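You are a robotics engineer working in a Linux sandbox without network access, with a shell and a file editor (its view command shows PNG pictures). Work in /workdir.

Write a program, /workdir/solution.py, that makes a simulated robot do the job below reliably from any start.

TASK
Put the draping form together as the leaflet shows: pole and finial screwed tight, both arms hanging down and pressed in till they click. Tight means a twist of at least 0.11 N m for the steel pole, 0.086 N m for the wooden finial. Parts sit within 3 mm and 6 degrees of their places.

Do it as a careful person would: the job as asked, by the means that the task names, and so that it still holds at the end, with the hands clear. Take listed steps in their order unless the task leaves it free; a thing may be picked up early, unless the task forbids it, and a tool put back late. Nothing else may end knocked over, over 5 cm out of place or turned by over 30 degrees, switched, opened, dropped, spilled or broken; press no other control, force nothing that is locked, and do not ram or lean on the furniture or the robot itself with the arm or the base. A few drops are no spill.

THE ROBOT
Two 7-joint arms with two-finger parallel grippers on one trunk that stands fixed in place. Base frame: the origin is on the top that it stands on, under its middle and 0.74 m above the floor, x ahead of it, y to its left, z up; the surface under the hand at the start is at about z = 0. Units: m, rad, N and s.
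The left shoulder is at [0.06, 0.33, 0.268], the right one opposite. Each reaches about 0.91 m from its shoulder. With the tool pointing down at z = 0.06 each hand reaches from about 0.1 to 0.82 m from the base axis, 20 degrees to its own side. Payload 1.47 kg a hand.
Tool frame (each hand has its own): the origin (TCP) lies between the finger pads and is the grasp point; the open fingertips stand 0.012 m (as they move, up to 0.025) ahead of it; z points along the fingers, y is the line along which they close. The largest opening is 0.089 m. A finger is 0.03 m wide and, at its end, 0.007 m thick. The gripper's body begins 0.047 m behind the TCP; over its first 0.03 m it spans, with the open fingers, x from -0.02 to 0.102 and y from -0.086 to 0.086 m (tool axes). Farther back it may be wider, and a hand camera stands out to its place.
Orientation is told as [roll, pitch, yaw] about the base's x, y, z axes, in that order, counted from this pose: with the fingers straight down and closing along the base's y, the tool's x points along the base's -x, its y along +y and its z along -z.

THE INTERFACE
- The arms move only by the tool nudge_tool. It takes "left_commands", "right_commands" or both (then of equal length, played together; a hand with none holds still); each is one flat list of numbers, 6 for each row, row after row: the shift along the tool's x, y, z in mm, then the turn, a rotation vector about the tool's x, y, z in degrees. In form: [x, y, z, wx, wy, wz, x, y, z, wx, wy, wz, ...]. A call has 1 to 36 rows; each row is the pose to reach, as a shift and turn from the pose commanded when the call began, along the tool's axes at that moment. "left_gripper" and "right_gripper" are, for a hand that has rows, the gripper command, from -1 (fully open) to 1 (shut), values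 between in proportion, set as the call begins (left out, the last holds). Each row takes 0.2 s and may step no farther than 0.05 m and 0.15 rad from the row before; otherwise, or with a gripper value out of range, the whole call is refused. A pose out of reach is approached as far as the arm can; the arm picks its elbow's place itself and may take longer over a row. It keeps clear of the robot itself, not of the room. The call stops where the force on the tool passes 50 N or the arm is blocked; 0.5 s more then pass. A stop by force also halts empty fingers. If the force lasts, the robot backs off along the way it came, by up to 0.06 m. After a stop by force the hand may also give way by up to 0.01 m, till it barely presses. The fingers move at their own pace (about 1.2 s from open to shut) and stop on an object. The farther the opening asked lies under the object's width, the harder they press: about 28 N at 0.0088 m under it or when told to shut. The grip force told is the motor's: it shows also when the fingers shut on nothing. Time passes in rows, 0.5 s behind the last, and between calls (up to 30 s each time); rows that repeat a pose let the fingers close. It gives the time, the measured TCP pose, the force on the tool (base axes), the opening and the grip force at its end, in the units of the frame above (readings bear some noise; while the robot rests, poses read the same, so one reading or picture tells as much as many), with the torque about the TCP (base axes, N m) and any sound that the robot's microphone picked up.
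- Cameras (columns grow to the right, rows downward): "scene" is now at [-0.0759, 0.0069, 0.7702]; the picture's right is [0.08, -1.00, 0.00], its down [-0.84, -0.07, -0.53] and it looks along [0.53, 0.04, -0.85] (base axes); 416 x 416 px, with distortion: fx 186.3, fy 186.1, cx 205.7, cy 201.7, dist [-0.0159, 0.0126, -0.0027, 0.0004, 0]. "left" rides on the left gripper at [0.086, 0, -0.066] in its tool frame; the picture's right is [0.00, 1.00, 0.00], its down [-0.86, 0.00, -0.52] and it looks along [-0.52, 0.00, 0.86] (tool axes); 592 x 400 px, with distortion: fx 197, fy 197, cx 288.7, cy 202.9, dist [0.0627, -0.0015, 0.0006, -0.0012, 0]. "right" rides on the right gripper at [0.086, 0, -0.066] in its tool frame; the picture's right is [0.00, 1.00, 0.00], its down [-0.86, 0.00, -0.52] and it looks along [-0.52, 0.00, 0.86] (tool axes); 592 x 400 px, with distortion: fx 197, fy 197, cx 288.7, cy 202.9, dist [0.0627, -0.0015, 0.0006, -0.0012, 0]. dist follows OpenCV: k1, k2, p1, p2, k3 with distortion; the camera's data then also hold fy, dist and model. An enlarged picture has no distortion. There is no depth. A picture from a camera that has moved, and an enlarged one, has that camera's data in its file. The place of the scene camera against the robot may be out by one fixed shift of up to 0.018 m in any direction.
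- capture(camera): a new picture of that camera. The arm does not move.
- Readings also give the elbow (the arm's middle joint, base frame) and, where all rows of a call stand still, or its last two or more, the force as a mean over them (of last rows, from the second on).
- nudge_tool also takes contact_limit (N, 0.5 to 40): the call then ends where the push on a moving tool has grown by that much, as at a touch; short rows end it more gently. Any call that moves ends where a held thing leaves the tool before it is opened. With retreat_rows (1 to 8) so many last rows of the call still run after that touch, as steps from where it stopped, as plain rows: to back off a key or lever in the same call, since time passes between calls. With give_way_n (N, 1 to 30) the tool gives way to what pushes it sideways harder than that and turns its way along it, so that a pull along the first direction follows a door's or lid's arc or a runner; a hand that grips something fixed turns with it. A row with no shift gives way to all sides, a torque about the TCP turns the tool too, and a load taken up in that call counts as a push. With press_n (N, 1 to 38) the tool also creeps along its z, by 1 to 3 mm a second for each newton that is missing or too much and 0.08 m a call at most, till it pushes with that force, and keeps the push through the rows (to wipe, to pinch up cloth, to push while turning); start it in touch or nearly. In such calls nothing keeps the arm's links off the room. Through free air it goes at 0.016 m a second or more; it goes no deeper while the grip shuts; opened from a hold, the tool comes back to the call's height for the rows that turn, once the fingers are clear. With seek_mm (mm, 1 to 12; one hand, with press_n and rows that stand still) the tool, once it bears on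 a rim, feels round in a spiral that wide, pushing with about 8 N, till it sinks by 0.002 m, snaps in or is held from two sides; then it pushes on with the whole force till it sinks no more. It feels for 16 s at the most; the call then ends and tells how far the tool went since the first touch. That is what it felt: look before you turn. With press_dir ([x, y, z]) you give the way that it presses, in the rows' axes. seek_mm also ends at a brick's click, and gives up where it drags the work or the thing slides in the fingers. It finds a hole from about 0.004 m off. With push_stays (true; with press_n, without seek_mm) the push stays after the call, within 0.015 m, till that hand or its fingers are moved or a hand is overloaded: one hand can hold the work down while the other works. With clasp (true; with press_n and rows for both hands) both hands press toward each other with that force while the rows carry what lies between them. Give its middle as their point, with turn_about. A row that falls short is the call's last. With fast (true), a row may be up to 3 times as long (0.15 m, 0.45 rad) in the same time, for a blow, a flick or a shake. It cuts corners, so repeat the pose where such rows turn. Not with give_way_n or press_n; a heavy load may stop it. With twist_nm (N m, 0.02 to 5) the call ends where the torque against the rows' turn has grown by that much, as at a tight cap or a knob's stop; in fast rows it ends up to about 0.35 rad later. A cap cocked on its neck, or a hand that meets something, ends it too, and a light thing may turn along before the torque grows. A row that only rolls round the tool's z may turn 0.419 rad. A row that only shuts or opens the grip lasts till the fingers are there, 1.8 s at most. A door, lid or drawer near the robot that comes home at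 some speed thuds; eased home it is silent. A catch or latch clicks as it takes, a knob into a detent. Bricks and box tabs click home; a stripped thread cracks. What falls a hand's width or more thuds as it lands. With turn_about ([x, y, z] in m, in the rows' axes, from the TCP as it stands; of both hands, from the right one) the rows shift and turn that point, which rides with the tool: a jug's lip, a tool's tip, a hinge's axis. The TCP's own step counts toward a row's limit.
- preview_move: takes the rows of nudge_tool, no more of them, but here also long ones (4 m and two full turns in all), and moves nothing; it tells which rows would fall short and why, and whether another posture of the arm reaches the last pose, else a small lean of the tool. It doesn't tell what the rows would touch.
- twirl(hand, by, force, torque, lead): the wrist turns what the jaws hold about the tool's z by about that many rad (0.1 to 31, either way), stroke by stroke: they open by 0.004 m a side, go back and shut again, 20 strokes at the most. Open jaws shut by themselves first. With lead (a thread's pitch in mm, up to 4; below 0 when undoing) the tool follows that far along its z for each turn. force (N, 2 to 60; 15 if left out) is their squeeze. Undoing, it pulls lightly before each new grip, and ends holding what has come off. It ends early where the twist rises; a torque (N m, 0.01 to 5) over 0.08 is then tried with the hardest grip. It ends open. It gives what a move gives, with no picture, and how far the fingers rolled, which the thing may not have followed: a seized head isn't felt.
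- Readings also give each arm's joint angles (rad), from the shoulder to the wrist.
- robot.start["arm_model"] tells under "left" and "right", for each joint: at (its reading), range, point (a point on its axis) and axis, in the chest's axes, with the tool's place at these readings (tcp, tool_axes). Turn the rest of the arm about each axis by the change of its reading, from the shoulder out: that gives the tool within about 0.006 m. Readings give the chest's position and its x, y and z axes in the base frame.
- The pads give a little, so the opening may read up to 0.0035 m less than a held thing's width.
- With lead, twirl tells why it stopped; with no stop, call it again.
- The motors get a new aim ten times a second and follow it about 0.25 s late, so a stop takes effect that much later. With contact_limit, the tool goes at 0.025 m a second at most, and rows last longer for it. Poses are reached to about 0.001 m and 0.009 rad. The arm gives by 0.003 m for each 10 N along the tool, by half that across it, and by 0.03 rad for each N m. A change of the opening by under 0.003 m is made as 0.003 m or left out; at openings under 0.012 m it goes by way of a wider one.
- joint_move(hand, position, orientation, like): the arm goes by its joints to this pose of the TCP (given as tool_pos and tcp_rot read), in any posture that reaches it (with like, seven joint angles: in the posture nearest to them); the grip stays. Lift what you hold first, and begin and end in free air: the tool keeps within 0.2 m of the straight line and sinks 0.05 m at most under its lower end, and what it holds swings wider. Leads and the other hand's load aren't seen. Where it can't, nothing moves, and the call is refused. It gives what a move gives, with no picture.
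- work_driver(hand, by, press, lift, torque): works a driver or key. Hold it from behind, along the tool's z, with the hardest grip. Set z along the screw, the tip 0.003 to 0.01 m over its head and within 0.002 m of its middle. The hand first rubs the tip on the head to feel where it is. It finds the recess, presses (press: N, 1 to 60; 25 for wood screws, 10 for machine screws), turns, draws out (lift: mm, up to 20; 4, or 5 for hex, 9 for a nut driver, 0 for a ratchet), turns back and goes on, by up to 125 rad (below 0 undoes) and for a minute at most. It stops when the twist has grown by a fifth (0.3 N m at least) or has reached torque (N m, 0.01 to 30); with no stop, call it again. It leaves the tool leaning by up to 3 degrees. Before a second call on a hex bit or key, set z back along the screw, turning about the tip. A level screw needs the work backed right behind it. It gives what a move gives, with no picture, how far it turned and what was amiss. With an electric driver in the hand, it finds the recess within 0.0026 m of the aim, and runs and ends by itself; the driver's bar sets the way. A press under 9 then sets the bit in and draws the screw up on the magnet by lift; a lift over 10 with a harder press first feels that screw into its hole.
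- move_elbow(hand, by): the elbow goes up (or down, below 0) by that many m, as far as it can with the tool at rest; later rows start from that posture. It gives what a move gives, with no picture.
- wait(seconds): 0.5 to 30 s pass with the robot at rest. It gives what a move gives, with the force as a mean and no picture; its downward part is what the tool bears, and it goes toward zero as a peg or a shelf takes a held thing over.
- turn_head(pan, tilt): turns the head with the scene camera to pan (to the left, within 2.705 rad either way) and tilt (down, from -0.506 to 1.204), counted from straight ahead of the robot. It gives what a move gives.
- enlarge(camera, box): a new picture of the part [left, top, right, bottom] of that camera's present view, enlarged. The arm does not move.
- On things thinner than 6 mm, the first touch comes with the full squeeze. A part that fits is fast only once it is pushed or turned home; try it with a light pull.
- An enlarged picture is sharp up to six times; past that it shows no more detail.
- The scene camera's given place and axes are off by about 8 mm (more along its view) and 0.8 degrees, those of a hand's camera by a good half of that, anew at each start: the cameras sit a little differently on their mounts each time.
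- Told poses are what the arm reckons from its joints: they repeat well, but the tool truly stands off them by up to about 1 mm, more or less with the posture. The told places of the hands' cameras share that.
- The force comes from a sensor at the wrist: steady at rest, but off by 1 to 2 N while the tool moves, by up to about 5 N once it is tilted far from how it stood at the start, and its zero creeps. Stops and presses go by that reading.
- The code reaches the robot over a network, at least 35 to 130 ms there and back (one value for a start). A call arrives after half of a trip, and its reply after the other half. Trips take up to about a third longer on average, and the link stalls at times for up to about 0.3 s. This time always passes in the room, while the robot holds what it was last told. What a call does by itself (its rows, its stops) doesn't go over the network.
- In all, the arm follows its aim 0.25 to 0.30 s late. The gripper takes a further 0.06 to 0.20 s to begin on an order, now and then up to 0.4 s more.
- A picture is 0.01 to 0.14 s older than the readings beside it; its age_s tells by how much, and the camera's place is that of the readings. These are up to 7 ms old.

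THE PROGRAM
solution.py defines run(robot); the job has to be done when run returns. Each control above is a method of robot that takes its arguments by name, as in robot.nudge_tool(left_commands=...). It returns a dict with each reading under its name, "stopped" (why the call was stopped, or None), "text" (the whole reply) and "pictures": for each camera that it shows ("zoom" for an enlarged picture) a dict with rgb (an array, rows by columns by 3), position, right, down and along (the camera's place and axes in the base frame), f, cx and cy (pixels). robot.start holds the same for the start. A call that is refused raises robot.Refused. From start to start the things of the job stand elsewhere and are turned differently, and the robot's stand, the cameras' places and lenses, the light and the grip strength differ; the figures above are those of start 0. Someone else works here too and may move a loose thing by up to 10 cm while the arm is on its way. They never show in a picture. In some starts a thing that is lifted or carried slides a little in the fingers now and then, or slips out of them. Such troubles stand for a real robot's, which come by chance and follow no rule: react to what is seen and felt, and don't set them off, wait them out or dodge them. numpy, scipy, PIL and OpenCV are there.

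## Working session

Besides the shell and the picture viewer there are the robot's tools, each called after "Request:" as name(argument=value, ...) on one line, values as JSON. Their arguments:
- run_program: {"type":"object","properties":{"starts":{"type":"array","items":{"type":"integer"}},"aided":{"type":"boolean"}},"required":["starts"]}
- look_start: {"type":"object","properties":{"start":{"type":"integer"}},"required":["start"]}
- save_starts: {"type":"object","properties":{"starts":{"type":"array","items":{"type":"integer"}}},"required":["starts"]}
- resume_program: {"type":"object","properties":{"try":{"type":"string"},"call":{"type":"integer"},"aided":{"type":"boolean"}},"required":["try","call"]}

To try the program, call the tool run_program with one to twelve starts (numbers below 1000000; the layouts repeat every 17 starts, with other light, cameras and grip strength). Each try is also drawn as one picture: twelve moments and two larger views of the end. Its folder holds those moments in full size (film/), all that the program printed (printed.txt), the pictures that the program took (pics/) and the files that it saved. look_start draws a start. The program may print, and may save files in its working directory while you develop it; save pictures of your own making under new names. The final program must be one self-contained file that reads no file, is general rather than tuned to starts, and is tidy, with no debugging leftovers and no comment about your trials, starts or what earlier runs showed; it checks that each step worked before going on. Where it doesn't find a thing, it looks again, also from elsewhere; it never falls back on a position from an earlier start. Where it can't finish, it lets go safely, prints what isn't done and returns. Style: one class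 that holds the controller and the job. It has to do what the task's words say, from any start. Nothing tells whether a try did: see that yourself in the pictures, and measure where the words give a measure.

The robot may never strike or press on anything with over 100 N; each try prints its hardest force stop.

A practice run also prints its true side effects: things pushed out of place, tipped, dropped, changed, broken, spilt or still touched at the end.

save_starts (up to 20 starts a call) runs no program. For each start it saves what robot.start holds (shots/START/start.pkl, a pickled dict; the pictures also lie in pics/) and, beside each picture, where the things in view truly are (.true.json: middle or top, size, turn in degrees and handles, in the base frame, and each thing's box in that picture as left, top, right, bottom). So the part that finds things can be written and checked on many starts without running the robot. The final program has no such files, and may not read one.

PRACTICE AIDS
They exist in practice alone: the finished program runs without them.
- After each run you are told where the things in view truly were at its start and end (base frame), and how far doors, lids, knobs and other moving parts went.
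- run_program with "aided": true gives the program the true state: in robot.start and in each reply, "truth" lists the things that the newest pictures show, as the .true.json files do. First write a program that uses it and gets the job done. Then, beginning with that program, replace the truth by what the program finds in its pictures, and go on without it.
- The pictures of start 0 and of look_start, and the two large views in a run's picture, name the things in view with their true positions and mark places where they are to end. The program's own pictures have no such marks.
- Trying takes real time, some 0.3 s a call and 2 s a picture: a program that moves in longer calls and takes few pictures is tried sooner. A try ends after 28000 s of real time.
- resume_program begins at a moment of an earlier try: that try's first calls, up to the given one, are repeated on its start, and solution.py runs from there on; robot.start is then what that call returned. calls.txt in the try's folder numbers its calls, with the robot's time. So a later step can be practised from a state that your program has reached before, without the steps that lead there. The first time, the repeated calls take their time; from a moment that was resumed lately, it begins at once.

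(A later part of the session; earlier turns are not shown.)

```bash
cd /workdir; cat src/00_head.py src/05_shapes.py src/07_parts.py src/10_class.py
```

```text
"""Puts the draping form together: pole, pincushion, cage, torso, neck plate, finial and both arms."""
from types import SimpleNamespace

import cv2
import numpy as np
from scipy import ndimage
from scipy.spatial.transform import Rotation

HANDS = ('left', 'right')
OTHER = {'left': 'right', 'right': 'left'}
X, Y, Z = np.eye(3)
DEG = np.pi / 180
MM = 1e-3
FULL_OPENING = 0.089


# Poses are 4 x 4 matrices; lengths are in metres and angles in radians.

def unit(vector):
    vector = np.asarray(vector, float)
    return vector / np.maximum(np.linalg.norm(vector, axis=-1, keepdims=True), 1e-12)


def shift(*offset):
    pose = np.eye(4)
    pose[:3, 3] = offset[0] if len(offset) == 1 else offset
    return pose


def turn(rotation_vector):
    pose = np.eye(4)
    pose[:3, :3] = Rotation.from_rotvec(np.array(rotation_vector, float)).as_matrix()
    return pose


def frame(origin, z_axis, y_hint):
    """The pose with this origin and z axis whose y axis lies nearest to the hint."""
    pose = shift(origin)
    pose[:3, 2] = unit(z_axis)
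    pose[:3, 0] = unit(np.cross(y_hint, pose[:3, 2]))
    pose[:3, 1] = np.cross(pose[:3, 2], pose[:3, 0])
    return pose


def inverse(pose):
    return np.linalg.inv(pose)


def place(pose, points):
    return np.asarray(points, float) @ pose[:3, :3].T + pose[:3, 3]


def rotation_vector(pose):
    return Rotation.from_matrix(pose[..., :3, :3]).as_rotvec()


def heading(angle):
    return np.array([np.cos(angle), np.sin(angle), 0.0])


def bearing(vector):
    return float(np.arctan2(vector[1], vector[0]))


def angle_between(first, second):
    return float(np.arccos(np.clip(unit(first) @ unit(second), -1, 1)))


def blend(first, second, share):
    """The pose that share of the straight way from the first pose to the second."""
    step = inverse(first) @ second
    return first @ shift(step[:3, 3] * share) @ turn(rotation_vector(step) * share)


def cylinder(low, high, radius, pose=np.eye(4)):
    """A solid for collision checks: its pose, half sizes and the rounding of its upright edges."""
    return pose @ shift(0, 0, (low + high) / 2), (0, 0, (high - low) / 2), radius


def box(low, high, pose=np.eye(4)):
    low, high = np.array(low, float), np.array(high, float)
    return pose @ shift((low + high) / 2), tuple((high - low) / 2), 0


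def fingertip_reach(opening):
    """How far the fingertips stand ahead of the TCP; they swing forward as they close."""
    return 0.012 + 0.055 * (np.sqrt(1 - ((opening / 2 - 0.009) / 0.055) ** 2) - 0.764)


FINGERS_DOWN = np.diag([-1.0, 1.0, -1.0, 1.0])
HAND_CAMERA = frame((0.086, 0, -0.066), (-0.5183, 0, 0.8552), (-0.8552, 0, -0.5183))

# The right arm as balls (link, x, y, z, radius), stretched upward and counted from its shoulder.
ARM_BALLS = np.array([
    (0, 0, 0, -.24, .064), (0, 0, 0, -.16, .052), (1, 0, 0, -.08, .052), (1, 0, 0, 0, .06), (1, 0, .05, 0, .055),
    (2, 0, .097, 0, .058), (2, 0, .097, .06, .052), (2, 0, .095, .125, .056), (2, 0, .05, .135, .048),
    (2, 0, 0, .15, .052), (3, .005, 0, .22, .05), (3, .0525, 0, .293, .058), (4, .0525, -.075, .293, .056),
    (4, .015, -.08, .345, .05), (4, -.025, -.07, .39, .053), (4, -.025, 0, .41, .052), (5, -.025, 0, .47, .048),
    (5, -.025, -.005, .525, .048), (5, -.025, -.05, .575, .04), (5, -.025, -.06, .6355, .042),
    (6, -.025, 0, .6355, .047), (6, -.065, 0, .655, .05), (6, -.101, 0, .635, .047), (6, -.101, 0, .69, .045)])

# The gripper's body, camera and fittings as balls (x, y, z, radius) in the tool frame.
HAND_BALLS = np.array(
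    [(0, y, -.067, .027) for y in (-.028, 0, .028)] + [(0, y, -.098, .033) for y in (-.022, .022)]
    + [(0, y, -.132, .038) for y in (-.014, .014)] + [(0, y, -.165, .04) for y in (-.012, .012)]
    + [(.091, 0, -.08, .019), (.07, 0, -.096, .011), (.05, 0, -.11, .012)]
    + [(-.044, y, z, .015) for y in (-.008, .008) for z in (-.088, -.107)])

# The post that carries the head.
POST = [cylinder(0, .06, .062, shift(-.02, 0, 0)), box((-.13, -.045, .0), (.045, .045, .17)),
        box((-.13, -.03, .17), (-.02, .03, .72)), box((-.16, -.07, .70), (-.03, .07, .85))]


def loft(rings, crease=30 * DEG):
    """A skin over closed rings of points: its triangles, and its edges with the normals on either side."""
    rings = np.asarray(rings, float)
    after = np.roll(rings, -1, axis=1)
    normals = unit(np.cross(after[1:] - rings[:-1], rings[1:] - after[:-1]))
    triangles = np.concatenate([np.stack([rings[:-1], after[:-1], after[1:]], 2),
                                np.stack([rings[:-1], after[1:], rings[1:]], 2)]).reshape(-1, 3, 3)
    edges = np.concatenate([np.stack([rings[1:-1], after[1:-1], normals[:-1], normals[1:]], 2),
                            np.stack([rings[:-1], rings[1:], np.roll(normals, 1, axis=1), normals], 2)]).reshape(-1, 4, 3)
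    return SimpleNamespace(triangles=triangles, edges=edges,
                           sharp=(edges[:, 2] * edges[:, 3]).sum(axis=1) < np.cos(crease))


def lathe(profile, pose=np.eye(4), sides=32, crease=30 * DEG):
    """A turned shape from (radius, height) pairs in mm, listed from the bottom outward and up."""
    angles = np.arange(sides) * 2 * np.pi / sides
    return loft([place(pose, np.c_[radius * np.cos(angles), radius * np.sin(angles), np.full(sides, height)] * MM)
                 for radius, height in profile], crease)


def slab(low, high, pose=np.eye(4)):
    """A box between two corners given in mm."""
    corners = np.array([(low[0], low[1]), (high[0], low[1]), (high[0], high[1]), (low[0], high[1])], float)
    middle = np.tile(corners.mean(axis=0), (4, 1))
    return loft([place(pose, np.c_[ring, np.full(4, height)] * MM)
                 for ring, height in ((middle, low[2]), (corners, low[2]), (corners, high[2]), (middle, high[2]))])


def joined(*skins):
    return SimpleNamespace(**{field: np.concatenate([getattr(skin, field) for skin in skins])
                              for field in ('triangles', 'edges', 'sharp')})


def part(skins, solids, balls=()):
    return SimpleNamespace(skin=joined(*skins), solids=solids, balls=balls)


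LEAN = shift(0, -.0965, 0) @ turn(-X * 27 * DEG)
PARTS = {
    'foot': part([lathe([(0, 0), (69.5, 0), (69.5, 5), (66, 8), (40, 15), (19, 20), (15, 28), (4, 28), (4, 43), (0, 43)])],
                 [cylinder(0, .016, .07), cylinder(0, .043, .02)]),
    'pole': part([lathe([(0, 0), (12, 0), (12, 16), (8, 16), (8, 120), (6, 120), (6, 205), (0, 205)])],
                 [cylinder(0, .016, .0125), cylinder(0, .205, .008)]),
    'ring': part([lathe([(9, 0), (26, 0), (26, 24), (9, 24)])], [cylinder(0, .024, .027)]),
    'cage': part([lathe([(6, 62), (12, 62), (12, 78), (6, 78)])], [cylinder(0, .062, .059), cylinder(0, .079, .013)]),
    'plate': part([lathe([(3, 0), (18, 0), (17, 9), (3, 9)])], [cylinder(0, .009, .0185)]),
    'finial': part([lathe([(3, 0), (10, 0), (13, 25), (0, 41)])], [cylinder(-.02, .02, .022)]),
    'torso': part([lathe([(0, 0), (16, 0), (16, 246), (0, 246)])], [box((-.064, -.045, 0), (.064, .045, .262))]),
    'arm': part([lathe([(0, 0), (16, 0), (16, 246), (0, 246)])], [box((-.018, -.092, 0), (.018, .092, .04))]),
    'block': part([slab((-60, -35, 0), (60, 35, 16))], [box((-.06, -.035, 0), (.06, .035, .03))]),
    'leaflet': part([slab((-210, 0, 0), (210, 2, 297), LEAN)],
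                    [box((-.21, 0, 0), (.21, .02, .297), LEAN), box((-.21, .02, 0), (.21, .097, .22))]),
}


class DrapingFormJob:
    """Sees, plans and moves both arms to put the draping form together."""

    def __init__(self, robot):
        self.robot = robot
        self.now = {key: value for key, value in robot.start.items() if key != 'pictures'}
        self.random = np.random.default_rng(0)
        self.arms = {hand: self.read_arm(hand) for hand in HANDS}
        self.mounts = {camera: np.eye(4) for camera in (*HANDS, 'scene')}
        self.things = {}
        self.held = {hand: None for hand in HANDS}
        self.walls = []

    def note(self, *words):
        pass

    @staticmethod
    def kind(name):
        return PARTS[name.split()[0]]
```

```bash
cd /workdir; cat src/20_robot.py
```

```text
    # ---- Talking to the robot ----

    def call(self, control, **arguments):
        reply = getattr(self.robot, control)(**arguments)
        self.now.update({key: value for key, value in reply.items() if key != 'pictures'})
        return reply

    def tool(self, hand):
        rotation = np.eye(4)
        rotation[:3, :3] = Rotation.from_euler('xyz', self.now[hand + '_tcp_rot']).as_matrix()
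        return shift(self.now[hand + '_tool_pos']) @ rotation @ FINGERS_DOWN

    def joints(self, hand):
        return np.array(self.now[hand + '_joint angles'], float)

    def opening(self, hand):
        return self.now[hand + '_grip_width']

    def force(self, hand):
        return np.array(self.now[hand + '_force'], float)

    def nudge(self, hand, rows, **options):
        """Plays rows, given as poses in the tool's present frame."""
        numbers = [np.r_[row[:3, 3] / MM, rotation_vector(row) / DEG] for row in rows]
        return self.call('nudge_tool', **{hand + '_commands': np.ravel(numbers).tolist()}, **options)

    def glide(self, hand, goal, step=0.02, rest=0, **options):
        """Moves the tool straight to a pose; the reply tells whether something stopped it."""
        while True:
            way = inverse(self.tool(hand)) @ goal
            count = int(np.ceil(max(np.linalg.norm(way[:3, 3]) / step,
                                    np.linalg.norm(rotation_vector(way)) / 0.1, 1)))
            shares = np.minimum(np.arange(1, count + rest + 1) / count, 1)
            reply = self.nudge(hand, [blend(np.eye(4), way, share) for share in shares[:36]], **options)
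            if count <= 36 or reply['stopped']:
                return reply

    def settle(self, hand, goal):
        """Brings the measured pose of the tool onto a goal close by."""
        for _ in range(4):
            error = inverse(self.tool(hand)) @ goal
            if np.linalg.norm(error[:3, 3]) < 0.25 * MM and np.linalg.norm(rotation_vector(error)) < 0.003:
                break
            self.glide(hand, goal, step=0.01, rest=1)

    def set_opening(self, hand, width):
        command = float(np.clip(1 - 2 * width / FULL_OPENING, -1, 1))
        return self.nudge(hand, [np.eye(4)], **{hand + '_gripper': command})

    # ---- Kinematics ----

    def read_arm(self, hand):
        """The arm's joints as twists about its stretched posture."""
        model = self.now['arm_model'][hand]
        chest = shift(self.now['chest position'])
        chest[:3, :3] = np.array(self.now['chest axes']).T
        tool = shift(model['tcp'])
        tool[:3, :3] = Rotation.from_matrix(np.array(model['tool_axes']).T).as_matrix()
        undo, points, axes, twists = chest, [], [], []
        for point, axis, angle in zip(model['point'], unit(model['axis']), model['at']):
            points.append(place(undo, point))
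            axes.append(undo[:3, :3] @ axis)
            undo = undo @ shift(point) @ turn(-angle * axis) @ inverse(shift(point))
            twist = np.zeros((4, 4))
            twist[:3, :3] = np.cross(np.eye(3), axes[-1])
            twist[:3, 3] = np.cross(points[-1], axes[-1])
            twists.append(twist)
        mirror = np.array([1, 1 if hand == 'right' else -1, 1])
        return SimpleNamespace(points=np.array(points), axes=np.array(axes), twists=np.array(twists),
                               tool=undo @ tool, limits=np.array(model['range']),
                               balls=points[0] + ARM_BALLS[:, 1:4] * mirror)

    def links(self, hand, postures):
        """For each posture, how each link has moved from the stretched one; the last entry is the tool's pose."""
        arm = self.arms[hand]
        poses = np.empty((len(postures), 9, 4, 4))
        poses[:, 0] = np.eye(4)
        for joint, twist in enumerate(arm.twists):
            angle = postures[:, joint, None, None]
            poses[:, joint + 1] = poses[:, joint] @ (
                np.eye(4) + np.sin(angle) * twist + (1 - np.cos(angle)) * (twist @ twist))
        poses[:, 8] = poses[:, 7] @ arm.tool
        return poses

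    def solve(self, hand, goals, postures, rounds):
        """Moves each posture to its goal; gives the postures, which of them arrived and how freely they move."""
        arm = self.arms[hand]
        postures, busy = postures.copy(), np.arange(len(postures))
        freedom = np.zeros(len(postures))
        for _ in range(rounds):
            poses = self.links(hand, postures[busy])
            tool = poses[:, 8]
            error = np.c_[goals[busy, :3, 3] - tool[:, :3, 3],
                          0.25 * rotation_vector(goals[busy, :3, :3] @ tool[:, :3, :3].transpose(0, 2, 1))]
            axes = np.einsum('njab,jb->nja', poses[:, :7, :3, :3], arm.axes)
            points = np.einsum('njab,jb->nja', poses[:, :7, :3, :3], arm.points) + poses[:, :7, :3, 3]
            jacobian = np.concatenate([np.cross(axes, tool[:, None, :3, 3] - points), 0.25 * axes], axis=2)
            square = jacobian.transpose(0, 2, 1) @ jacobian
            done = np.linalg.norm(error, axis=1) < 3e-4
            if done.any():
                freedom[busy[done]] = np.sqrt(np.maximum(np.linalg.eigvalsh(square[done])[:, 0], 1e-12))
            busy = busy[~done]
            if not len(busy):
                break
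            step = (jacobian[~done] @ np.linalg.solve(square[~done] + 4e-4 * np.eye(6), error[~done, :, None]))[..., 0]
            step *= np.minimum(1, 0.5 / np.abs(step).max(axis=1, keepdims=True))
            postures[busy] = np.clip(postures[busy] + step, arm.limits[:, 0] + 0.2, arm.limits[:, 1] - 0.2)
        return postures, freedom > 0, freedom

    def seeds(self, hand, goals, count):
        """Starting postures for each goal: the present one, and others with the elbow up and the wrist at random."""
        arm = self.arms[hand]
        wrist = goals[:, :3, 3] - 0.25 * goals[:, :3, 2] - arm.points[0]
        seeds = self.random.uniform((-.9, -.8, -.9, .8, -2.8, -1.2, -2.8), (.9, .8, .9, 2.6, 2.8, 2.6, 2.8),
                                    (len(goals), count, 7))
        seeds[:, :, 0] += np.arctan2(wrist[:, 1], wrist[:, 0])[:, None] * arm.axes[0, 2]
        seeds[:, 0] = self.joints(hand)
        return seeds

    # ---- Keeping clear ----

    def hand_balls(self, opening, load=None):
        """Balls round the gripper in the tool frame, and which of them are meant to touch the work."""
        half, tip = opening / 2, fingertip_reach(opening)
        body = [ball for side in (-1, 1) for ball in (
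            (0, side * (half + .009), tip - .05, .015), (0, side * (half * .5 + .022), -.046, .016),
            (0, side * (half * .72 + .044), -.05 - half * .3, .012))]
        fingers = [(x, side * (half + y), tip - z, radius) for side in (-1, 1) for x in (-.008, .008)
                   for y, z, radius in ((.004, .007, .007), (.007, .019, .009), (.007, .033, .009))]
        if load is not None:
            name, grip = load
            balls = np.array(self.kind(name).balls, float)
            fingers += np.c_[place(grip, balls[:, :3]), balls[:, 3]].tolist()
        balls = np.vstack([HAND_BALLS, body, fingers])
        return balls, np.arange(len(balls)) >= len(balls) - len(fingers)

    def arm_balls(self, hand, postures, hand_balls):
        """Centres and radii of all balls of an arm, and the link of each."""
        link = np.r_[ARM_BALLS[:, 0].astype(int), np.full(len(hand_balls), 8)]
        poses = self.links(hand, postures)[:, link]
        local = np.vstack([self.arms[hand].balls, hand_balls[:, :3]])
        centres = np.einsum('nsab,sb->nsa', poses[..., :3, :3], local) + poses[..., :3, 3]
        return centres, np.r_[ARM_BALLS[:, 4], hand_balls[:, 3]], link

    def standing_balls(self, hand, posture=None):
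        """Centres and radii of an arm's balls, with its load, as it stands now or in the given posture."""
        posture = self.joints(hand) if posture is None else posture
        balls = self.hand_balls(self.opening(hand), self.held[hand])[0]
        centres, radii, _ = self.arm_balls(hand, posture[None], balls)
        return centres[0], radii

    def scenery(self, things=None):
        """All solids as arrays, with the name of the thing that each belongs to."""
        solids = [('room', solid) for solid in POST + self.walls] + [('table', box((-2, -2, -1), (2, 2, 0)))]
        for name, pose in {**self.things, **(things or {})}.items():
            if pose is not None:
                solids += [(name, (pose @ local, half, rounding)) for local, half, rounding in self.kind(name).solids]
        return SimpleNamespace(names=np.array([name for name, _ in solids]),
                               inward=np.array([inverse(solid[0])[:3] for _, solid in solids], np.float32),
                               halves=np.array([solid[1] for _, solid in solids], np.float32),
                               roundings=np.array([solid[2] for _, solid in solids], np.float32))

    @staticmethod
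    def distances(points, scenery):
        """The distance of each point from each solid, below zero inside."""
        flat = np.asarray(points, np.float32).reshape(-1, 3)
        x, y, z = (np.abs(flat @ scenery.inward[:, axis, :3].T + scenery.inward[:, axis, 3]) - scenery.halves[:, axis]
                   for axis in range(3))
        side = np.sqrt(np.maximum(x, 0) ** 2 + np.maximum(y, 0) ** 2) + np.minimum(np.maximum(x, y), 0)
        side -= scenery.roundings
        outside = np.sqrt(np.maximum(side, 0) ** 2 + np.maximum(z, 0) ** 2)
        return (outside + np.minimum(np.maximum(side, z), 0)).reshape(*np.shape(points)[:-1], -1)

    def situation(self, hand, opening=None, load='as now', touching=(), things=None, other='as now'):
        """What a hand has to keep clear of. Its fingers and load may touch the things named in touching."""
        balls, working = self.hand_balls(self.opening(hand) if opening is None else opening,
                                         self.held[hand] if isinstance(load, str) else load)
        scenery = self.scenery(things)
        return SimpleNamespace(
            hand=hand, balls=balls, working=working, scenery=scenery, close=bool(touching),
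            allowed=100 * np.outer(working, np.isin(scenery.names, touching)).astype(np.float32),
            other=self.standing_balls(OTHER[hand]) if isinstance(other, str) else other,
            meeting='hand' in touching)

    def hand_room(self, situation, tools):
        """The room that the gripper alone has to spare at each of these poses."""
        balls = situation.balls
        centres = np.einsum('nab,sb->nsa', tools[:, :3, :3], balls[:, :3]) + tools[:, None, :3, 3]
        room = (self.distances(centres, situation.scenery) + situation.allowed).min(axis=2)
        if situation.other is not None:
            gaps = self.gaps(centres, situation.other[0]) - situation.other[1]
            room = np.minimum(room, gaps.min(axis=2) + 100 * situation.working * situation.meeting - 0.004)
        return (room - balls[:, 3]).min(axis=1) - (0.002 if situation.close else 0.02)

    @staticmethod
    def gaps(first, second):
        square = (first ** 2).sum(-1)[..., None] + (second ** 2).sum(-1)[..., None, :]
        return np.sqrt(np.maximum(square - 2 * first @ np.swapaxes(second, -1, -2), 0))

    def room(self, situation, postures):
        """The room that the whole arm has to spare in each posture, beyond its safety margins."""
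        if len(postures) > 200:
            return np.concatenate([self.room(situation, postures[start:start + 200])
                                   for start in range(0, len(postures), 200)])
        centres, radii, link = self.arm_balls(situation.hand, postures, situation.balls)
        moving = np.flatnonzero((link >= 2) & (link < 8))
        room = self.distances(centres[:, moving], situation.scenery).min(axis=2) - 0.02
        if situation.other is not None:
            room = np.minimum(room, (self.gaps(centres[:, moving], situation.other[0])
                                     - situation.other[1]).min(axis=2) - 0.025)
        room = (room - radii[moving]).min(axis=1)
        inner = np.flatnonzero(link <= 5)
        apart = (link[:, None] - link[inner] >= 3) & ((link[:, None] > 5) | (link[inner] <= 1) | (link[:, None] == 5))
        margin = np.where((link[:, None] == 8) & (link[inner] == 5), 0.005, 0.02)
        own = self.gaps(centres, centres[:, inner]) - radii[:, None] - radii[inner] - margin
        tools = self.links(situation.hand, postures)[:, 8]
        return np.minimum.reduce([room, own[:, apart].min(axis=1), self.hand_room(situation, tools)])

    # ---- Planning ----

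    def rate(self, hand, tracks, situations, start=None, tries=14):
        """Finds the best posture for each track, a row of tool poses with one situation for each.

        Gives the postures at the first pose and their costs, which are infinite where no posture can follow."""
        tracks = np.array(tracks)
        best, costs = np.zeros((len(tracks), 7)), np.full(len(tracks), np.inf)
        rooms = np.min([self.hand_room(situation, tracks[:, index]) for index, situation in enumerate(situations)], 0)
        owner = np.flatnonzero(rooms > 0)
        if not len(owner):
            return best, costs
        start = self.joints(hand) if start is None else start
        postures = self.seeds(hand, tracks[owner, 0], tries)
        postures[:, 0] = start
        postures, owner = postures.reshape(-1, 7), np.repeat(owner, tries)
        first, worst = None, np.zeros(len(owner))
        limits = self.arms[hand].limits
        for index, situation in enumerate(situations):
            moved, fine, freedom = self.solve(hand, tracks[owner, index], postures, 15 if index else 40)
            if index:
                fine &= np.abs(moved - postures).max(axis=1) < 0.9
            room = np.full(len(owner), -1.0)
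            if fine.any():
                room[fine] = self.room(situation, moved[fine])
            slack = np.minimum(moved - limits[:, 0], limits[:, 1] - moved).min(axis=1)
            worst = np.maximum(worst, 2 * np.maximum(1 - room / 0.03, 0) ** 2 + 6 * np.maximum(0.6 - slack, 0)
                               + 60 * np.maximum(0.07 - freedom, 0) + np.maximum(np.abs(moved[:, 2]) - 1, 0))
            keep = (room > 0) & (freedom > 0.02)
            first = (moved if first is None else first)[keep]
            postures, owner, worst = moved[keep], owner[keep], worst[keep]
            if not len(owner):
                return best, costs
        total = worst + 0.15 * np.abs(first - start) @ (1.5, 1.5, 1.5, 1, 1, 1, 0.5)
        for index in np.argsort(-total):
            best[owner[index]], costs[owner[index]] = first[index], total[index]
        return best, costs

    def find_path(self, situation, start, goal):
        """A free way through joint space, as a short list of postures, or None."""
        weights = np.array([0.7, 0.7, 0.55, 0.55, 0.35, 0.35, 0.15])
        ends = np.minimum(self.room(situation, np.array([start, goal])), 0) - 1e-4
        limits = self.arms[situation.hand].limits + (0.2, -0.2)

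        def free_part(first, second):
            count = int(np.linalg.norm((second - first) * weights) / 0.015) + 2
            postures = first + np.linspace(0, 1, count)[1:, None] * (second - first)
            least = sum(end * (np.linalg.norm((postures - posture) * weights, axis=1) < 0.12)
                        for end, posture in zip(ends, (start, goal)))
            blocked = np.flatnonzero(self.room(situation, postures) < least)
            return postures[:max(blocked[0] - 1, 0)] if len(blocked) else postures, not len(blocked)

        def trace(tree, index):
            return [] if index < 0 else trace(tree, tree[index][1]) + [tree[index][0]]

        def grow(tree, target, longest):
            lengths = np.linalg.norm((np.array([node for node, _ in tree]) - target) * weights, axis=1)
            near = int(lengths.argmin())
            share = min(1, longest / max(lengths[near], 1e-9))
            postures, whole = free_part(tree[near][0], tree[near][0] + share * (target - tree[near][0]))
            if len(postures):
                tree.append((postures[-1], near))
            return len(postures) > 0, whole and share == 1

        if free_part(start, goal)[1]:
            return [start, goal]
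        trees = [(start, -1)], [(goal, -1)]
        for attempt in range(900):
            target = start + self.random.uniform() * (goal - start) + self.random.normal(0, 0.5 + attempt / 300, 7)
            tree, opposite = trees[attempt % 2], trees[1 - attempt % 2]
            if grow(tree, np.clip(target, *limits.T), 0.35)[0] and grow(opposite, tree[-1][0], 9)[1]:
                break
        else:
            return None
        path = trace(trees[0], len(trees[0]) - 1) + trace(trees[1], len(trees[1]) - 1)[::-1][1:]
        for _ in range(2):
            dense = [first + share * (second - first) for first, second in zip(path, path[1:])
                     for share in (0, 1 / 3, 2 / 3)] + [path[-1]]
            path, index = [dense[0]], 0
            while index < len(dense) - 1:
                index = next((far for far in range(len(dense) - 1, index + 1, -1)
                              if free_part(dense[index], dense[far])[1]), index + 1)
                path.append(dense[index])
            path.reverse()
        return path

    def legs(self, hand, first, second):
        """Splits a joint move until the tool stays near the straight line in each piece."""
        points = self.links(hand, first + np.linspace(0, 1, 13)[:, None] * (second - first))[:, 8, :3, 3]
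        stray = np.linalg.norm(points - np.linspace(points[0], points[-1], 13), axis=1).max()
        sink = min(points[0, 2], points[-1, 2]) - points[:, 2].min()
        if stray < 0.1 and sink < 0.025 and np.abs(second - first).max() < 1.6:
            return [second]
        middle = (first + second) / 2
        return self.legs(hand, first, middle) + self.legs(hand, middle, second)

    def travel(self, hand, posture, goal=None):
        """Takes the arm round all obstacles to a posture; tells whether it got there."""
        for _ in range(3):
            path = self.find_path(self.situation(hand), self.joints(hand), posture)
            if path is None:
                return False
            stops = [stop for first, second in zip(path, path[1:]) for stop in self.legs(hand, first, second)]
            for stop in stops:
                pose = goal if goal is not None and stop is stops[-1] else self.links(hand, stop[None])[0, 8]
                try:
                    reply = self.call(
                        'joint_move', hand=hand, position=pose[:3, 3].tolist(), like=stop.tolist(),
                        orientation=Rotation.from_matrix((pose @ FINGERS_DOWN)[:3, :3]).as_euler('xyz').tolist())
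                except self.robot.Refused as refusal:
                    self.note('refused', refusal, stop)
                    return False
                if reply['stopped'] or np.abs(self.joints(hand) - stop).max() > 0.25:
                    self.note('strayed', reply['stopped'], stop, self.joints(hand))
                    break
            else:
                return True
        return False

    def go_to_best(self, hand, tracks, situations, penalties=0):
        """Travels to the first pose of the cheapest track that can be reached and gives its index, or None."""
        postures, costs = self.rate(hand, tracks, situations)
        costs = costs + penalties
        for index in np.argsort(costs)[:5]:
            if np.isfinite(costs[index]) and self.travel(hand, postures[index], tracks[index][0]):
                return index
        return None
```

```bash
cd /workdir; cat src/30_vision.py; cat dev/devbase.py dev/tools.py dev/build.py
```

```text
    # ---- Pictures ----

    def view_of(self, camera, picture):
        """A picture without distortion, with the camera's pose and the state of both hands."""
        fx, fy = picture['f'], picture.get('fy', picture['f'])
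        lens = np.array([[fx, 0, picture['cx']], [0, fy, picture['cy']], [0, 0, 1]])
        rgb = np.asarray(picture['rgb'])
        if picture.get('dist') is not None:
            rgb = cv2.undistort(rgb, lens, np.array(picture['dist'], float))
        return SimpleNamespace(
            camera=camera, rgb=rgb, lens=lens, told=frame(picture['position'], picture['along'], picture['down']),
            tools={hand: self.tool(hand) for hand in HANDS}, openings={hand: self.opening(hand) for hand in HANDS},
            postures={hand: self.joints(hand) for hand in HANDS})

    def capture(self, camera):
        return self.view_of(camera, self.call('capture', camera=camera)['pictures'][camera])

    def eye(self, view):
        return view.told @ self.mounts[view.camera]

    @staticmethod
    def pixels(lens, points):
        """Where points given in the camera's frame appear."""
        return (points @ lens.T)[..., :2] / np.maximum(points[..., 2:], 1e-4)

    def zoom(self, camera, points, margin=0.008):
        """An enlarged picture that holds these points."""
        start = self.robot.start['pictures'][camera]
        told = (frame(start['position'], start['along'], start['down']) if camera == 'scene'
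                else self.tool(camera) @ HAND_CAMERA)
        seen = place(inverse(told @ self.mounts[camera]), np.reshape(points, (-1, 3)))
        spots = start['f'] * seen[:, :2] / np.maximum(seen[:, 2:], 0.01) + (start['cx'], start['cy'])
        size = np.array(np.shape(start['rgb'])[1::-1])
        span = np.ptp(spots, axis=0) + 2 * margin * start['f'] / max(seen[:, 2].mean(), 0.05)
        half = size * np.clip((span / size).max(), 1 / 6, 0.9) / 2
        middle = np.clip((spots.min(axis=0) + spots.max(axis=0)) / 2, half, size - half)
        corners = np.rint(np.r_[middle - half, middle + half]).astype(int).tolist()
        return self.view_of(camera, self.call('enlarge', camera=camera, box=corners)['pictures']['zoom'])

    # ---- Fitting shapes to pictures ----

    @staticmethod
    def hidden(points, triangles, slack=0.8 * MM):
        """Which points, given in the camera's frame, lie behind one of the triangles."""
        first, second, third = triangles.transpose(1, 0, 2)
        sides = np.stack([np.cross(first, second), np.cross(second, third), np.cross(third, first)])
        volume = (sides[0] * third).sum(axis=1)
        sides, volume = sides[:, volume < -1e-14], volume[volume < -1e-14]
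        ranges = np.linalg.norm(points, axis=1, keepdims=True)
        shares = (points / ranges) @ sides.transpose(0, 2, 1)
        return ((shares.max(axis=0) < 0) & (shares.sum(axis=0) * (ranges - slack) < volume)).any(axis=1)

    def outline(self, view, skin, pose, screens=(), spacing=5):
        """Points along the visible edges of a skin whose pose is given in the camera's frame.

        Gives the edge and the share along it for each point, and the edge's normal in the picture."""
        edges = skin.edges
        sight = place(inverse(pose), np.zeros(3)) - edges[:, :2].mean(axis=1)
        facing = np.einsum('eka,ea->ek', edges[:, 2:], unit(sight))
        ends = place(pose, edges[:, :2])
        chosen = np.flatnonzero(((facing[:, 0] * facing[:, 1] < 0) | (skin.sharp & (facing.min(axis=1) > 0.12)))
                                & (ends[:, :, 2].min(axis=1) > 0.02))
        spots = self.pixels(view.lens, ends[chosen])
        lengths = np.minimum(np.linalg.norm(spots[:, 1] - spots[:, 0], axis=1), 2000)
        marks = np.arange(spacing / 2, lengths.sum(), spacing)
        index = np.searchsorted(np.cumsum(lengths), marks)
        edge, share = chosen[index], 1 - (np.cumsum(lengths)[index] - marks) / lengths[index]
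        normals = unit(spots[index, 1] - spots[index, 0])[:, ::-1] * (1, -1)
        points = ends[edge, 0] + share[:, None] * (ends[edge, 1] - ends[edge, 0])
        at = self.pixels(view.lens, points)
        keep = np.flatnonzero(((at > 4) & (at < np.array(view.rgb.shape[1::-1]) - 5)).all(axis=1))
        keep = keep[~self.hidden(points[keep], np.concatenate([place(pose, skin.triangles), *screens]))]
        return edge[keep], share[keep], normals[keep]

    @staticmethod
    def slopes(view, blur):
        """The picture's colour gradients at one scale."""
        cache = view.__dict__.setdefault('slopes', {})
        if blur not in cache:
            smooth = cv2.GaussianBlur(np.sqrt(view.rgb.astype(np.float32)), (0, 0), blur)
            cache[blur] = [cv2.Sobel(smooth, cv2.CV_32F, 1 - axis, axis, scale=blur / 8) for axis in range(2)]
        return cache[blur]

    def contrast(self, view, spots, normals, blur):
        """How sharply the colour changes along the normals at these places (points by tries by 2)."""
        spots = spots.astype(np.float32)
        across, down = (cv2.remap(slope, spots[..., 0], spots[..., 1], cv2.INTER_LINEAR) for slope in self.slopes(view, blur))
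        return np.linalg.norm(across * normals[:, None, :1] + down * normals[:, None, 1:], axis=2)

    def find_edges(self, view, spots, normals, reach):
        """For each place, the way along its normal to the best edge within reach, and that edge's weight."""
        steps = np.arange(-reach - 1, reach + 1.1, 0.5)
        strength = self.contrast(view, spots[:, None] + steps[:, None] * normals[:, None], normals,
                                 1.0 if reach < 8 else 1.6)
        left, middle, right = strength[:, :-2], strength[:, 1:-1], strength[:, 2:]
        merit = np.sqrt(middle) * ((middle >= left) & (middle > right)) * np.exp(-(steps[1:-1] / reach) ** 2)
        pick = np.arange(len(spots)), merit.argmax(axis=1)
        offset = 0.25 * (right - left)[pick] / np.maximum((2 * middle - left - right)[pick], 1e-6)
        weight = np.clip((middle[pick] - 0.05) / 0.15, 0, 1) * (merit[pick] > 0)
        return steps[1:-1][pick[1]] + np.clip(offset, -0.25, 0.25), weight

    def screens(self, view):
        """Triangles of both grippers in the camera's frame, a little enlarged."""
        triangles = []
        for hand in HANDS:
            half, tip = view.openings[hand] / 2 / MM, fingertip_reach(view.openings[hand]) / MM
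            skins = [slab((-23, -52, -160), (23, 52, -46))] + [
                slab(low, high, turn(Z * angle)) for angle in (0, np.pi) for low, high in (
                    ((-16.5, half - 1, tip - 45), (16.5, half + 8.5, tip + 1.2)),
                    ((-16.5, half, tip - 45), (16.5, half + 16, tip - 8)),
                    ((-15, half * 0.4, -60), (15, half + 30, tip - 40)))]
            triangles.append(place(inverse(self.eye(view)) @ view.tools[hand], joined(*skins).triangles))
        return triangles

    def guess(self, name, pose, spread, hand=None, pivot=None, skin=None):
        """A thing to be fitted. Its pose is in the base frame, or in the tool frame of the hand that holds it.

        The spread tells how far it may be off: along the pivot's axes in mm, and about them in degrees."""
        return SimpleNamespace(name=name, skin=skin or self.kind(name).skin, pose=pose, hand=hand, score=0.0, count=0,
                               spread=np.array(spread) * np.repeat((MM, DEG), 3),
                               pivot=shift(pose[:3, 3]) if pivot is None else pivot)

    def fit(self, views, guesses, reaches=(14, 8, 4, 2.5), camera=None):
        """Moves the guesses, and the named camera on its mount, until their outlines lie on the pictures' edges.

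        Each guess gets its new pose and, as its score, the share of its outline that has an edge under it."""
        spread = np.concatenate([guess.spread for guess in guesses]
                                + [np.repeat((5 * MM, 0.6 * DEG), 3) * (camera is not None)])
        free = np.flatnonzero(spread > 0)
        state = np.zeros(len(free))
        screens = [self.screens(view) for view in views]

        def unpack(state):
            full = np.zeros(len(spread))
            full[free] = state * spread[free]
            moves = [shift(move[:3]) @ turn(move[3:]) for move in full.reshape(-1, 6)]
            poses = [guess.pivot @ move @ inverse(guess.pivot) @ guess.pose for guess, move in zip(guesses, moves)]
            inward = [inverse(self.eye(view) @ moves[-1] if view.camera == camera else self.eye(view)) for view in views]
            return poses, moves[-1], [[eye @ (view.tools[guess.hand] @ pose if guess.hand else pose)
                                       for guess, pose in zip(guesses, poses)] for view, eye in zip(views, inward)]

        def misses(state):
            seen = unpack(state)[2]
            return np.concatenate([(self.pixels(views[v].lens, place(seen[v][g], points)) * normals).sum(axis=1) - goal
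                                   for v, g, points, normals, goal in marks])

        for reach in reaches:
            marks, weights = [], []
            for v, (view, poses) in enumerate(zip(views, unpack(state)[2])):
                bodies = [place(pose, guess.skin.triangles) for guess, pose in zip(guesses, poses)]
                for g, guess in enumerate(guesses):
                    edge, share, normals = self.outline(
                        view, guess.skin, poses[g], bodies[:g] + bodies[g + 1:] + screens[v] * (guess.name != 'fingers'))
                    if len(edge):
                        ends = guess.skin.edges[edge]
                        points = ends[:, 0] + share[:, None] * (ends[:, 1] - ends[:, 0])
                        spots = self.pixels(view.lens, place(poses[g], points))
                        offset, weight = self.find_edges(view, spots, normals, reach)
                        marks.append((v, g, points, normals, (spots * normals).sum(axis=1) + offset))
                        weights.append(weight)
            if not marks:
                return
            weights = np.concatenate(weights)
            for _ in range(4):
                miss = misses(state)
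                jacobian = np.array([misses(state + 1e-3 * step) - miss for step in np.eye(len(free))]).T / 1e-3
                trust = 0.2 * weights / (1 + (miss / (0.3 * reach)) ** 2) ** 2
                state -= np.linalg.solve(jacobian.T @ (trust[:, None] * jacobian) + np.eye(len(free)),
                                         jacobian.T @ (trust * miss) + state)
        owner = np.concatenate([np.full(len(points), g) for _, g, points, _, _ in marks])
        hits = weights * (np.abs(misses(state)) < 1.5)
        poses, mount, _ = unpack(state)
        for g, guess in enumerate(guesses):
            guess.pose, guess.count = poses[g], int((owner == g).sum())
            guess.score = hits[owner == g].sum() / max(guess.count, 1)
        if camera is not None:
            self.mounts[camera] = self.mounts[camera] @ mount

    # ---- Looking ----

    @staticmethod
    def lookouts(target, distances, elevations, azimuths, rolls=(0, np.pi)):
        """Tool poses from which the hand's camera faces the target."""
        poses = []
        for distance in distances:
            for elevation in elevations:
                for azimuth in azimuths:
                    along = heading(azimuth) * np.cos(elevation) - Z * np.sin(elevation)
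                    camera = frame(target - distance * along, along, heading(azimuth) * np.sin(elevation) + Z * np.cos(elevation))
                    poses += [camera @ turn(Z * roll) @ inverse(HAND_CAMERA) for roll in rolls]
        return np.array(poses)

    def in_sight(self, hand, tools, target, radius, ignoring=()):
        """From which tool poses nothing stands between the hand's camera and a ball round the target."""
        eyes = (tools @ HAND_CAMERA)[:, :3, 3]
        shares = np.linspace(0.05, 0.97, 20)
        points = eyes[:, None] + shares[:, None] * (target - eyes)[:, None]
        scenery = self.scenery()
        clear = self.distances(points, scenery)[:, :, ~np.isin(scenery.names, ('table', *ignoring))].min(axis=2)
        balls = self.hand_balls(self.opening(OTHER[hand]))[0]
        centres, radii, _ = self.arm_balls(OTHER[hand], self.joints(OTHER[hand])[None], balls)
        clear = np.minimum(clear, (self.gaps(points, centres[0]) - radii).min(axis=2))
        return (clear > radius * shares).all(axis=1)

import pickle, time
np.set_printoptions(precision=4, suppress=True, linewidth=160)
NAMES={'cast iron foot':'foot','ring pincushion':'ring','skirt cage':'cage','linen torso':'torso','neck plate':'plate','steel pole':'pole','wooden finial':'finial','padded arm':'arm','draping form leaflet':'leaflet','peg block':'block'}
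class Dev(DrapingFormJob):
    def note(self,*w):
        print('[%.0f]'%self.now['time_s'],*[np.round(x,4) if isinstance(x,(np.ndarray,float)) else x for x in w])
    def load_truth(self):
        k=0
        for t in self.now['truth']:
            n=NAMES[t['name']]
            if n=='arm': k+=1; n='arm %d'%k
            z=t['foot_top_z'][0] if n=='pole' else t['centre'][2] if n=='finial' else 0
            self.things[n]=shift(t['centre'][0],t['centre'][1],z)@turn(Z*t['yaw']*DEG)
        L=self.things['leaflet']
        self.walls=[box((-2,.13,0),(2,1,2),L),box((.9,-2,0),(2,2,2),L)]
import sys,pickle,json,time
sys.path.insert(0,'/workdir/dev')
exec(open('/workdir/dev/job.py').read()); exec(open('/workdir/dev/devbase.py').read())
def offline(s=9):
    st=pickle.load(open(f'/workdir/shots/{s%17}/start.pkl','rb')); st['truth']=json.load(open(f'/workdir/shots/{s%17}/pics/000_scene.true.json'))['things']
    return Dev(SimpleNamespace(start=st))
def bright(rgb): return np.ascontiguousarray((255*(rgb[:,:,::-1]/255.)**.7).astype(np.uint8))
def draw(j,view,guesses,label='',sc=1):
    im=bright(view.rgb)
    if sc!=1: im=cv2.resize(im,None,fx=sc,fy=sc,interpolation=cv2.INTER_CUBIC)
    P=[inverse(j.eye(view))@(view.tools[g.hand]@g.pose if g.hand else g.pose) for g in guesses]
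    B=[place(p,g.skin.triangles) for p,g in zip(P,guesses)]
    for k,(g,p) in enumerate(zip(guesses,P)):
        e,s,n=j.outline(view,g.skin,p,B[:k]+B[k+1:]+j.screens(view)*(g.name!='fingers'))
        E=g.skin.edges[e]; uv=j.pixels(view.lens,place(p,E[:,0]+s[:,None]*(E[:,1]-E[:,0])))
        for u in (uv+.5)*sc-.5: cv2.circle(im,tuple(np.rint(u*16).astype(int)),10,[(0,0,255),(0,255,0),(255,0,255)][k%3],-1,cv2.LINE_AA,4)
    cv2.putText(im,label,(3,14),0,.45,(0,255,255),1)
    return im
def sheet(ims,cols,out='/workdir/dev/a.png',sc=1):
    h=max(i.shape[0] for i in ims);w=max(i.shape[1] for i in ims)
    M=np.zeros(((len(ims)+cols-1)//cols*h,cols*w,3),np.uint8)
    for k,i in enumerate(ims): M[k//cols*h:k//cols*h+i.shape[0],k%cols*w:k%cols*w+i.shape[1]]=i
    cv2.imwrite(out,cv2.resize(M,None,fx=sc,fy=sc,interpolation=cv2.INTER_AREA) if sc!=1 else M)
def section(j,view,T,r0,r1,z0,z1,k,grid=5,label='',side=None):
    """picture laid on the plane through the z axis of T that faces the camera; mm, k px per mm"""
    eye=j.eye(view); c=place(inverse(T),eye[:3,3]); x=unit(np.cross(Z,c)) if side is None else side
    rs=np.arange(r0,r1,1/k); zs=np.arange(z1,z0,-1/k)
    pts=(rs[None,:,None]*x+zs[:,None,None]*Z)*MM
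    uv=j.pixels(view.lens,place(inverse(eye)@T,pts)).astype('f')
    im=cv2.remap(bright(view.rgb),uv[...,0],uv[...,1],cv2.INTER_CUBIC); ov=im.copy()
    for r in np.arange(np.ceil(r0/grid)*grid,r1,grid):
        cv2.line(ov,(int((r-r0)*k),0),(int((r-r0)*k),9999),(0,255,255),1)
        if r%(2*grid)==0: cv2.putText(im,'%d'%r,(int((r-r0)*k)-6,len(zs)-3),0,.35,(0,0,255),1)
    for z in np.arange(np.ceil(z0/grid)*grid,z1,grid):
        cv2.line(ov,(0,int((z1-z)*k)),(9999,int((z1-z)*k)),(0,255,255),1)
        if z%(2*grid)==0: cv2.putText(im,'%d'%z,(0,int((z1-z)*k)+3),0,.35,(0,0,255),1)
    im=cv2.addWeighted(im,.8,ov,.2,0); cv2.putText(im,label+' el%.0f'%(90-angle_between(c-Z*(z0+z1)/2*MM,Z)/DEG),(25,12),0,.4,(255,255,255),1)
    return im
import sys,glob
parts=[open(f).read() for f in sorted(glob.glob('/workdir/src/*.py'))]
s=''.join(parts)
open('/workdir/dev/job.py','w').write(s)
for f in sys.argv[1:]: s+='\n\n'+open(f).read()
open('/workdir/solution.py','w').write(s)
compile(s,'solution.py','exec')
```

```bash
cd /workdir; cat dev/e4.py dev/t2.py dev/shapefit.py; cat dev/layouts.py; ls start0 start0/pics shots/0 shots/0/pics
```

```text
def run(robot):
    j=Dev(robot); j.load_truth(); log=[]
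    def save(tag,v): v.tag=tag; log.append(v)
    for h in HANDS: j.glide(h,shift(0,0,.45-j.tool(h)[2,3])@j.tool(h),step=.04)
    def park(h):
        s=1 if h=='left' else -1
        tr=[[shift(x,s*y,.5)@turn(Z*a)@FINGERS_DOWN] for x,y in((.3,.5),(.25,.55),(.35,.45)) for a in (0,1.5,-1.5,3)]
        j.note('park',j.go_to_best(h,tr,[j.situation(h)]))
    def look(h,name,tgt,rad,dist,el,azs=np.arange(0,360,20),extra=(),rolls=(0,np.pi)):
        t0=time.time()
        T=j.lookouts(tgt,[dist],[el*DEG],np.array(azs)*DEG,rolls)
        T=T[j.in_sight(h,T,tgt,rad*.5,[name,'block'])]
        i=j.go_to_best(h,T[:,None],[j.situation(h)]) if len(T) else None
        j.note(name,el,i,len(T),round(time.time()-t0,1))
        if i is None: return
        j.nudge(h,[np.eye(4)]*2)
        save(name,j.zoom(h,tgt,rad))
        for t,r in extra: save(name,j.zoom(h,t,r))
    P=lambda n,*v: place(j.things[n],v)
    park('left'); h='right'
    for az in (0,90,180,270): look(h,'foot',P('foot',0,0,.02),.075,.24,65,az+np.array([-20,0,20]),rolls=(0,))
    look(h,'foot',P('foot',0,0,.02),.07,.2,14,extra=[(P('foot',0,0,.03),.02)])
    look(h,'foot',P('foot',0,0,.02),.07,.17,35,extra=[(P('foot',0,0,.03),.02)])
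    for n,z,r in (('plate',.005,.02),('finial',0,.025),('ring',.012,.03)):
        for el in (18,45,80): look(h,n,P(n,0,0,z),r,.17 if el>20 else .2,el)
    a=bearing(j.things['finial'][:3,0])/DEG
    for az in (0,90,180,270): look(h,'finial',P('finial',0,0,0),.025,.19,30,a+az+np.array([0,10,-10]))
    a=bearing(j.things['torso'][:3,0])/DEG
    for az in (0,90,180,270,45): look(h,'torso',P('torso',0,0,.135),.135,.3,8,a+az+np.array([0]),extra=[(P('torso',0,0,.21),.055)])
    for az in (0,180,90): look(h,'torso',P('torso',0,0,.22),.065,.2,45,a+az+np.array([0,15,-15]))
    for n in ('arm 1','arm 2'):
        a=bearing(j.things[n][:3,0])/DEG
        for az,el in ((0,30),(180,30),(0,60),(180,60),(90,45),(270,45),(0,10),(180,10)): look(h,n,P(n,0,0,.015),.075,.22,el,a+az+np.array([0,10,-10]),extra=[(P(n,0,.08,.02),.025)])
    park('right'); h='left'
    for az in (0,90,180,270): look(h,'foot',P('foot',0,0,.02),.075,.24,65,az+np.array([-20,0,20]),rolls=(0,))
    look(h,'foot',P('foot',0,0,.02),.07,.2,30)
    for el in (12,25,50,85): look(h,'cage',P('cage',0,0,.04),.065,.22,el,extra=[(P('cage',0,0,.07),.02)])
    for el in (5,25,50): look(h,'pole',P('pole',0,0,.1),.11,.24,el,extra=[(P('pole',0,0,.2),.02),(P('pole',0,0,.12),.02),(P('block',0,0,.02),.05)])
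    for el in (5,50): look(h,'room',np.array([-.03,0,.3]),.4,.4,el,[225,240,210,180,150,130])
    look(h,'leaflet',P('leaflet',0,0,.13),.2,.5,25,bearing(j.things['leaflet'][:3,0])/DEG+np.array([180,170,160,0,10]))
    for h in HANDS:
        for w in (.089,.05,.025):
            j.set_opening(h,w)
            for s in (-1,1): save('finger',j.zoom(h,place(j.tool(h),(0,s*(w/2+.004),0)),.025))
    pickle.dump((log,j.things),open('log.pkl','wb'))
exec(open('/workdir/dev/tools.py').read()); exec(open('/workdir/dev/shapefit.py').read())
j=offline(9); log,things=pickle.load(open('runs/007_start9/log.pkl','rb')); j.mounts=pickle.load(open('dev/m9.pkl','rb'))
V=lambda t:[v for v in log if v.tag==t]; ims=[]
def show(vs,gs,idx): ims.extend(draw(j,vs[i],[gs[i]]) for i in idx)
Zs=[0,20,40,60,85,100,120,131,142,153,165,185,200,209,215,221,230]
A=[55,57,54,47,39.5,41,45.5,48,50,51,52,52,50,42,28,18.5,17]; B=[39,40,37,32,27,28,31.5,33,34.5,34,32,26,21,19,18,17.5,17]
an=np.arange(36)*np.pi/18; n=len(Zs)
def mk(p):
    rings=[np.zeros((36,3))]; q=p[2*n:]
    for z,a,b in list(zip(Zs,p[:n],p[n:2*n]))+[(q[0],q[1],q[1]),(q[0],0,0)]:
        x,y=a*np.cos(an),b*np.sin(an)
        y=y-(y<0)*q[2]*np.exp(-((abs(x)-q[3])/q[4])**2-((z-q[5])/q[6])**2)
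        rings.append(np.c_[x,y,np.full(36,z)]*MM)
    sk=[loft(rings,50*DEG),lathe([(q[7],q[0]),(q[7],q[8]-1.5),(1.6,q[8]),(0,q[8])],sides=12,crease=60*DEG)]
    for s in (0,np.pi):
        sk.append(lathe([(0,-22),(q[9],-22),(q[9],-8),(q[10],-2),(q[11],0),(q[12],0),(q[13],-1),(q[13],-8),(0,-8)],turn(Z*s)@shift(q[14]*MM,0,q[15]*MM)@turn(Y*(90-q[16])*DEG)))
    return joined(*sk)
p0=A+B+[246,16.3,14,23,14,142,18,2.4,262,16,14.3,13.5,5,4.2,64,186,0]
vs=V('torso'); p,T,gs=shapefit(j,vs,mk,p0,things['torso'],(2,2,0,0,0,2),1.5,name='torso',jitter=.2,reaches=(14,8,5,4,3,2.5)); show(vs,gs,[1,3,8])
ims+= [bright(log[i].rgb) for i in (90,91,88)]
sheet(ims,3,sc=.88)
def shapefit(j,views,make,p0,pose,spread,pspread=1.5,cams=(),reaches=(14,8,5,3,2.5),jitter=0.3,name='x',hand=None,verbose=True):
    """make(p)->skin ; fits p (mm), pose, camera mounts, with a small shift of each view"""
    p0=np.array(p0,float); n=len(p0); nv=len(views)
    sp=np.r_[np.broadcast_to(pspread,n),np.array(spread)*np.repeat((MM,DEG),3),np.tile(np.repeat((5*MM,.6*DEG),3),len(cams)),np.full(3*nv,jitter*MM)]
    free=np.flatnonzero(sp>0); x=np.zeros(len(free)); piv=shift(pose[:3,3]); cache={}
    def un(x):
        f=np.zeros(len(sp)); f[free]=x*sp[free]; key=f[:n].tobytes()
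        if key not in cache: cache.clear(); cache[key]=make(p0+f[:n])
        mv=lambda m: shift(m[:3])@turn(m[3:])
        T=piv@mv(f[n:n+6])@inverse(piv)@pose
        M={c:j.mounts[c]@mv(f[n+6+6*k:n+12+6*k]) for k,c in enumerate(cams)}
        J=f[n+6+6*len(cams):].reshape(-1,3)
        return p0+f[:n],cache[key],T,M,[inverse(v.told@M.get(v.camera,j.mounts[v.camera]))@shift(d)@(v.tools[hand]@T if hand else T) for v,d in zip(views,J)]
    def res(x):
        _,sk,_,_,P=un(x)
        return np.concatenate([(j.pixels(views[v].lens,place(P[v],sk.edges[e,0]+s[:,None]*(sk.edges[e,1]-sk.edges[e,0])))*nr).sum(1)-g for v,e,s,nr,g in marks])
    for reach in reaches:
        _,sk,_,_,P=un(x); marks=[];W=[]
        for v,view in enumerate(views):
            e,s,nr=j.outline(view,sk,P[v],j.screens(view)*(name!='fingers'),4)
            if not len(e): continue
            sp_=j.pixels(view.lens,place(P[v],sk.edges[e,0]+s[:,None]*(sk.edges[e,1]-sk.edges[e,0])))
            o,w=j.find_edges(view,sp_,nr,reach); marks.append((v,e,s,nr,(sp_*nr).sum(1)+o)); W.append(w)
        W=np.concatenate(W)
        for _ in range(3):
            r=res(x); J=np.array([res(x+1e-3*d)-r for d in np.eye(len(x))]).T/1e-3
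            t=.2*W/(1+(r/(.3*reach))**2)**2; H=J.T@(t[:,None]*J)+np.eye(len(x)); x-=np.linalg.solve(H,J.T@(t*r)+x)
    p,sk,T,M,P=un(x); r=res(x); j.mounts.update(M)
    if verbose:
        print(name,'p',np.round(p,2).tolist(),'pos',T[:3,3],'hit %.2f'%((W*(abs(r)<1.5)).mean()),'rms %.2f'%np.median(abs(r)))
        for c in cams: print('  ',c,M[c][:3,3]/MM,rotation_vector(M[c])/DEG)
    gs=[j.guess(name,(inverse(v.tools[hand]) if hand else np.eye(4))@j.eye(v)@Pv,[0]*6,hand=hand,skin=sk) for v,Pv in zip(views,P)]
    return p,T,gs
import json,pickle,numpy as np,cv2
ims=[]
for s in range(17):
    d=pickle.load(open(f'shots/{s}/start.pkl','rb'))
    T={}
    for c in ['scene','left','right']:
        for t in json.load(open(f'shots/{s}/pics/000_{c}.true.json'))['things']:
            T[(t['name'],tuple(t['centre']))]=t
    print('start',s,d['head pan, tilt'],d['left_tool_pos'],d['right_tool_pos'],d['chest position'])
    for k,t in sorted(T.items()): print('   ',t['name'],t['centre'],t['size'],t['yaw'],t['tilt'])
    im=d['pictures']['scene']['rgb'][:,:,::-1].copy()
    cv2.putText(im,str(s),(5,20),0,0.7,(0,0,255),2)
    ims.append(im)
ims.append(np.zeros_like(ims[0]))
cv2.imwrite('dev/a.png',np.vstack([np.hstack(ims[i:i+3]) for i in range(0,9,3)]))
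cv2.imwrite('dev/b.png',np.vstack([np.hstack(ims[i:i+3]) for i in range(9,18,3)]))
shots/0:
pics
start.pkl

shots/0/pics:
000_left.json
000_left.png
000_left.true.json
000_right.json
000_right.png
000_right.true.json
000_scene.json
000_scene.png
000_scene.true.json

start0:
pics

start0/pics:
000_left.json
000_left.png
000_right.json
000_right.png
000_scene.json
000_scene.png
```

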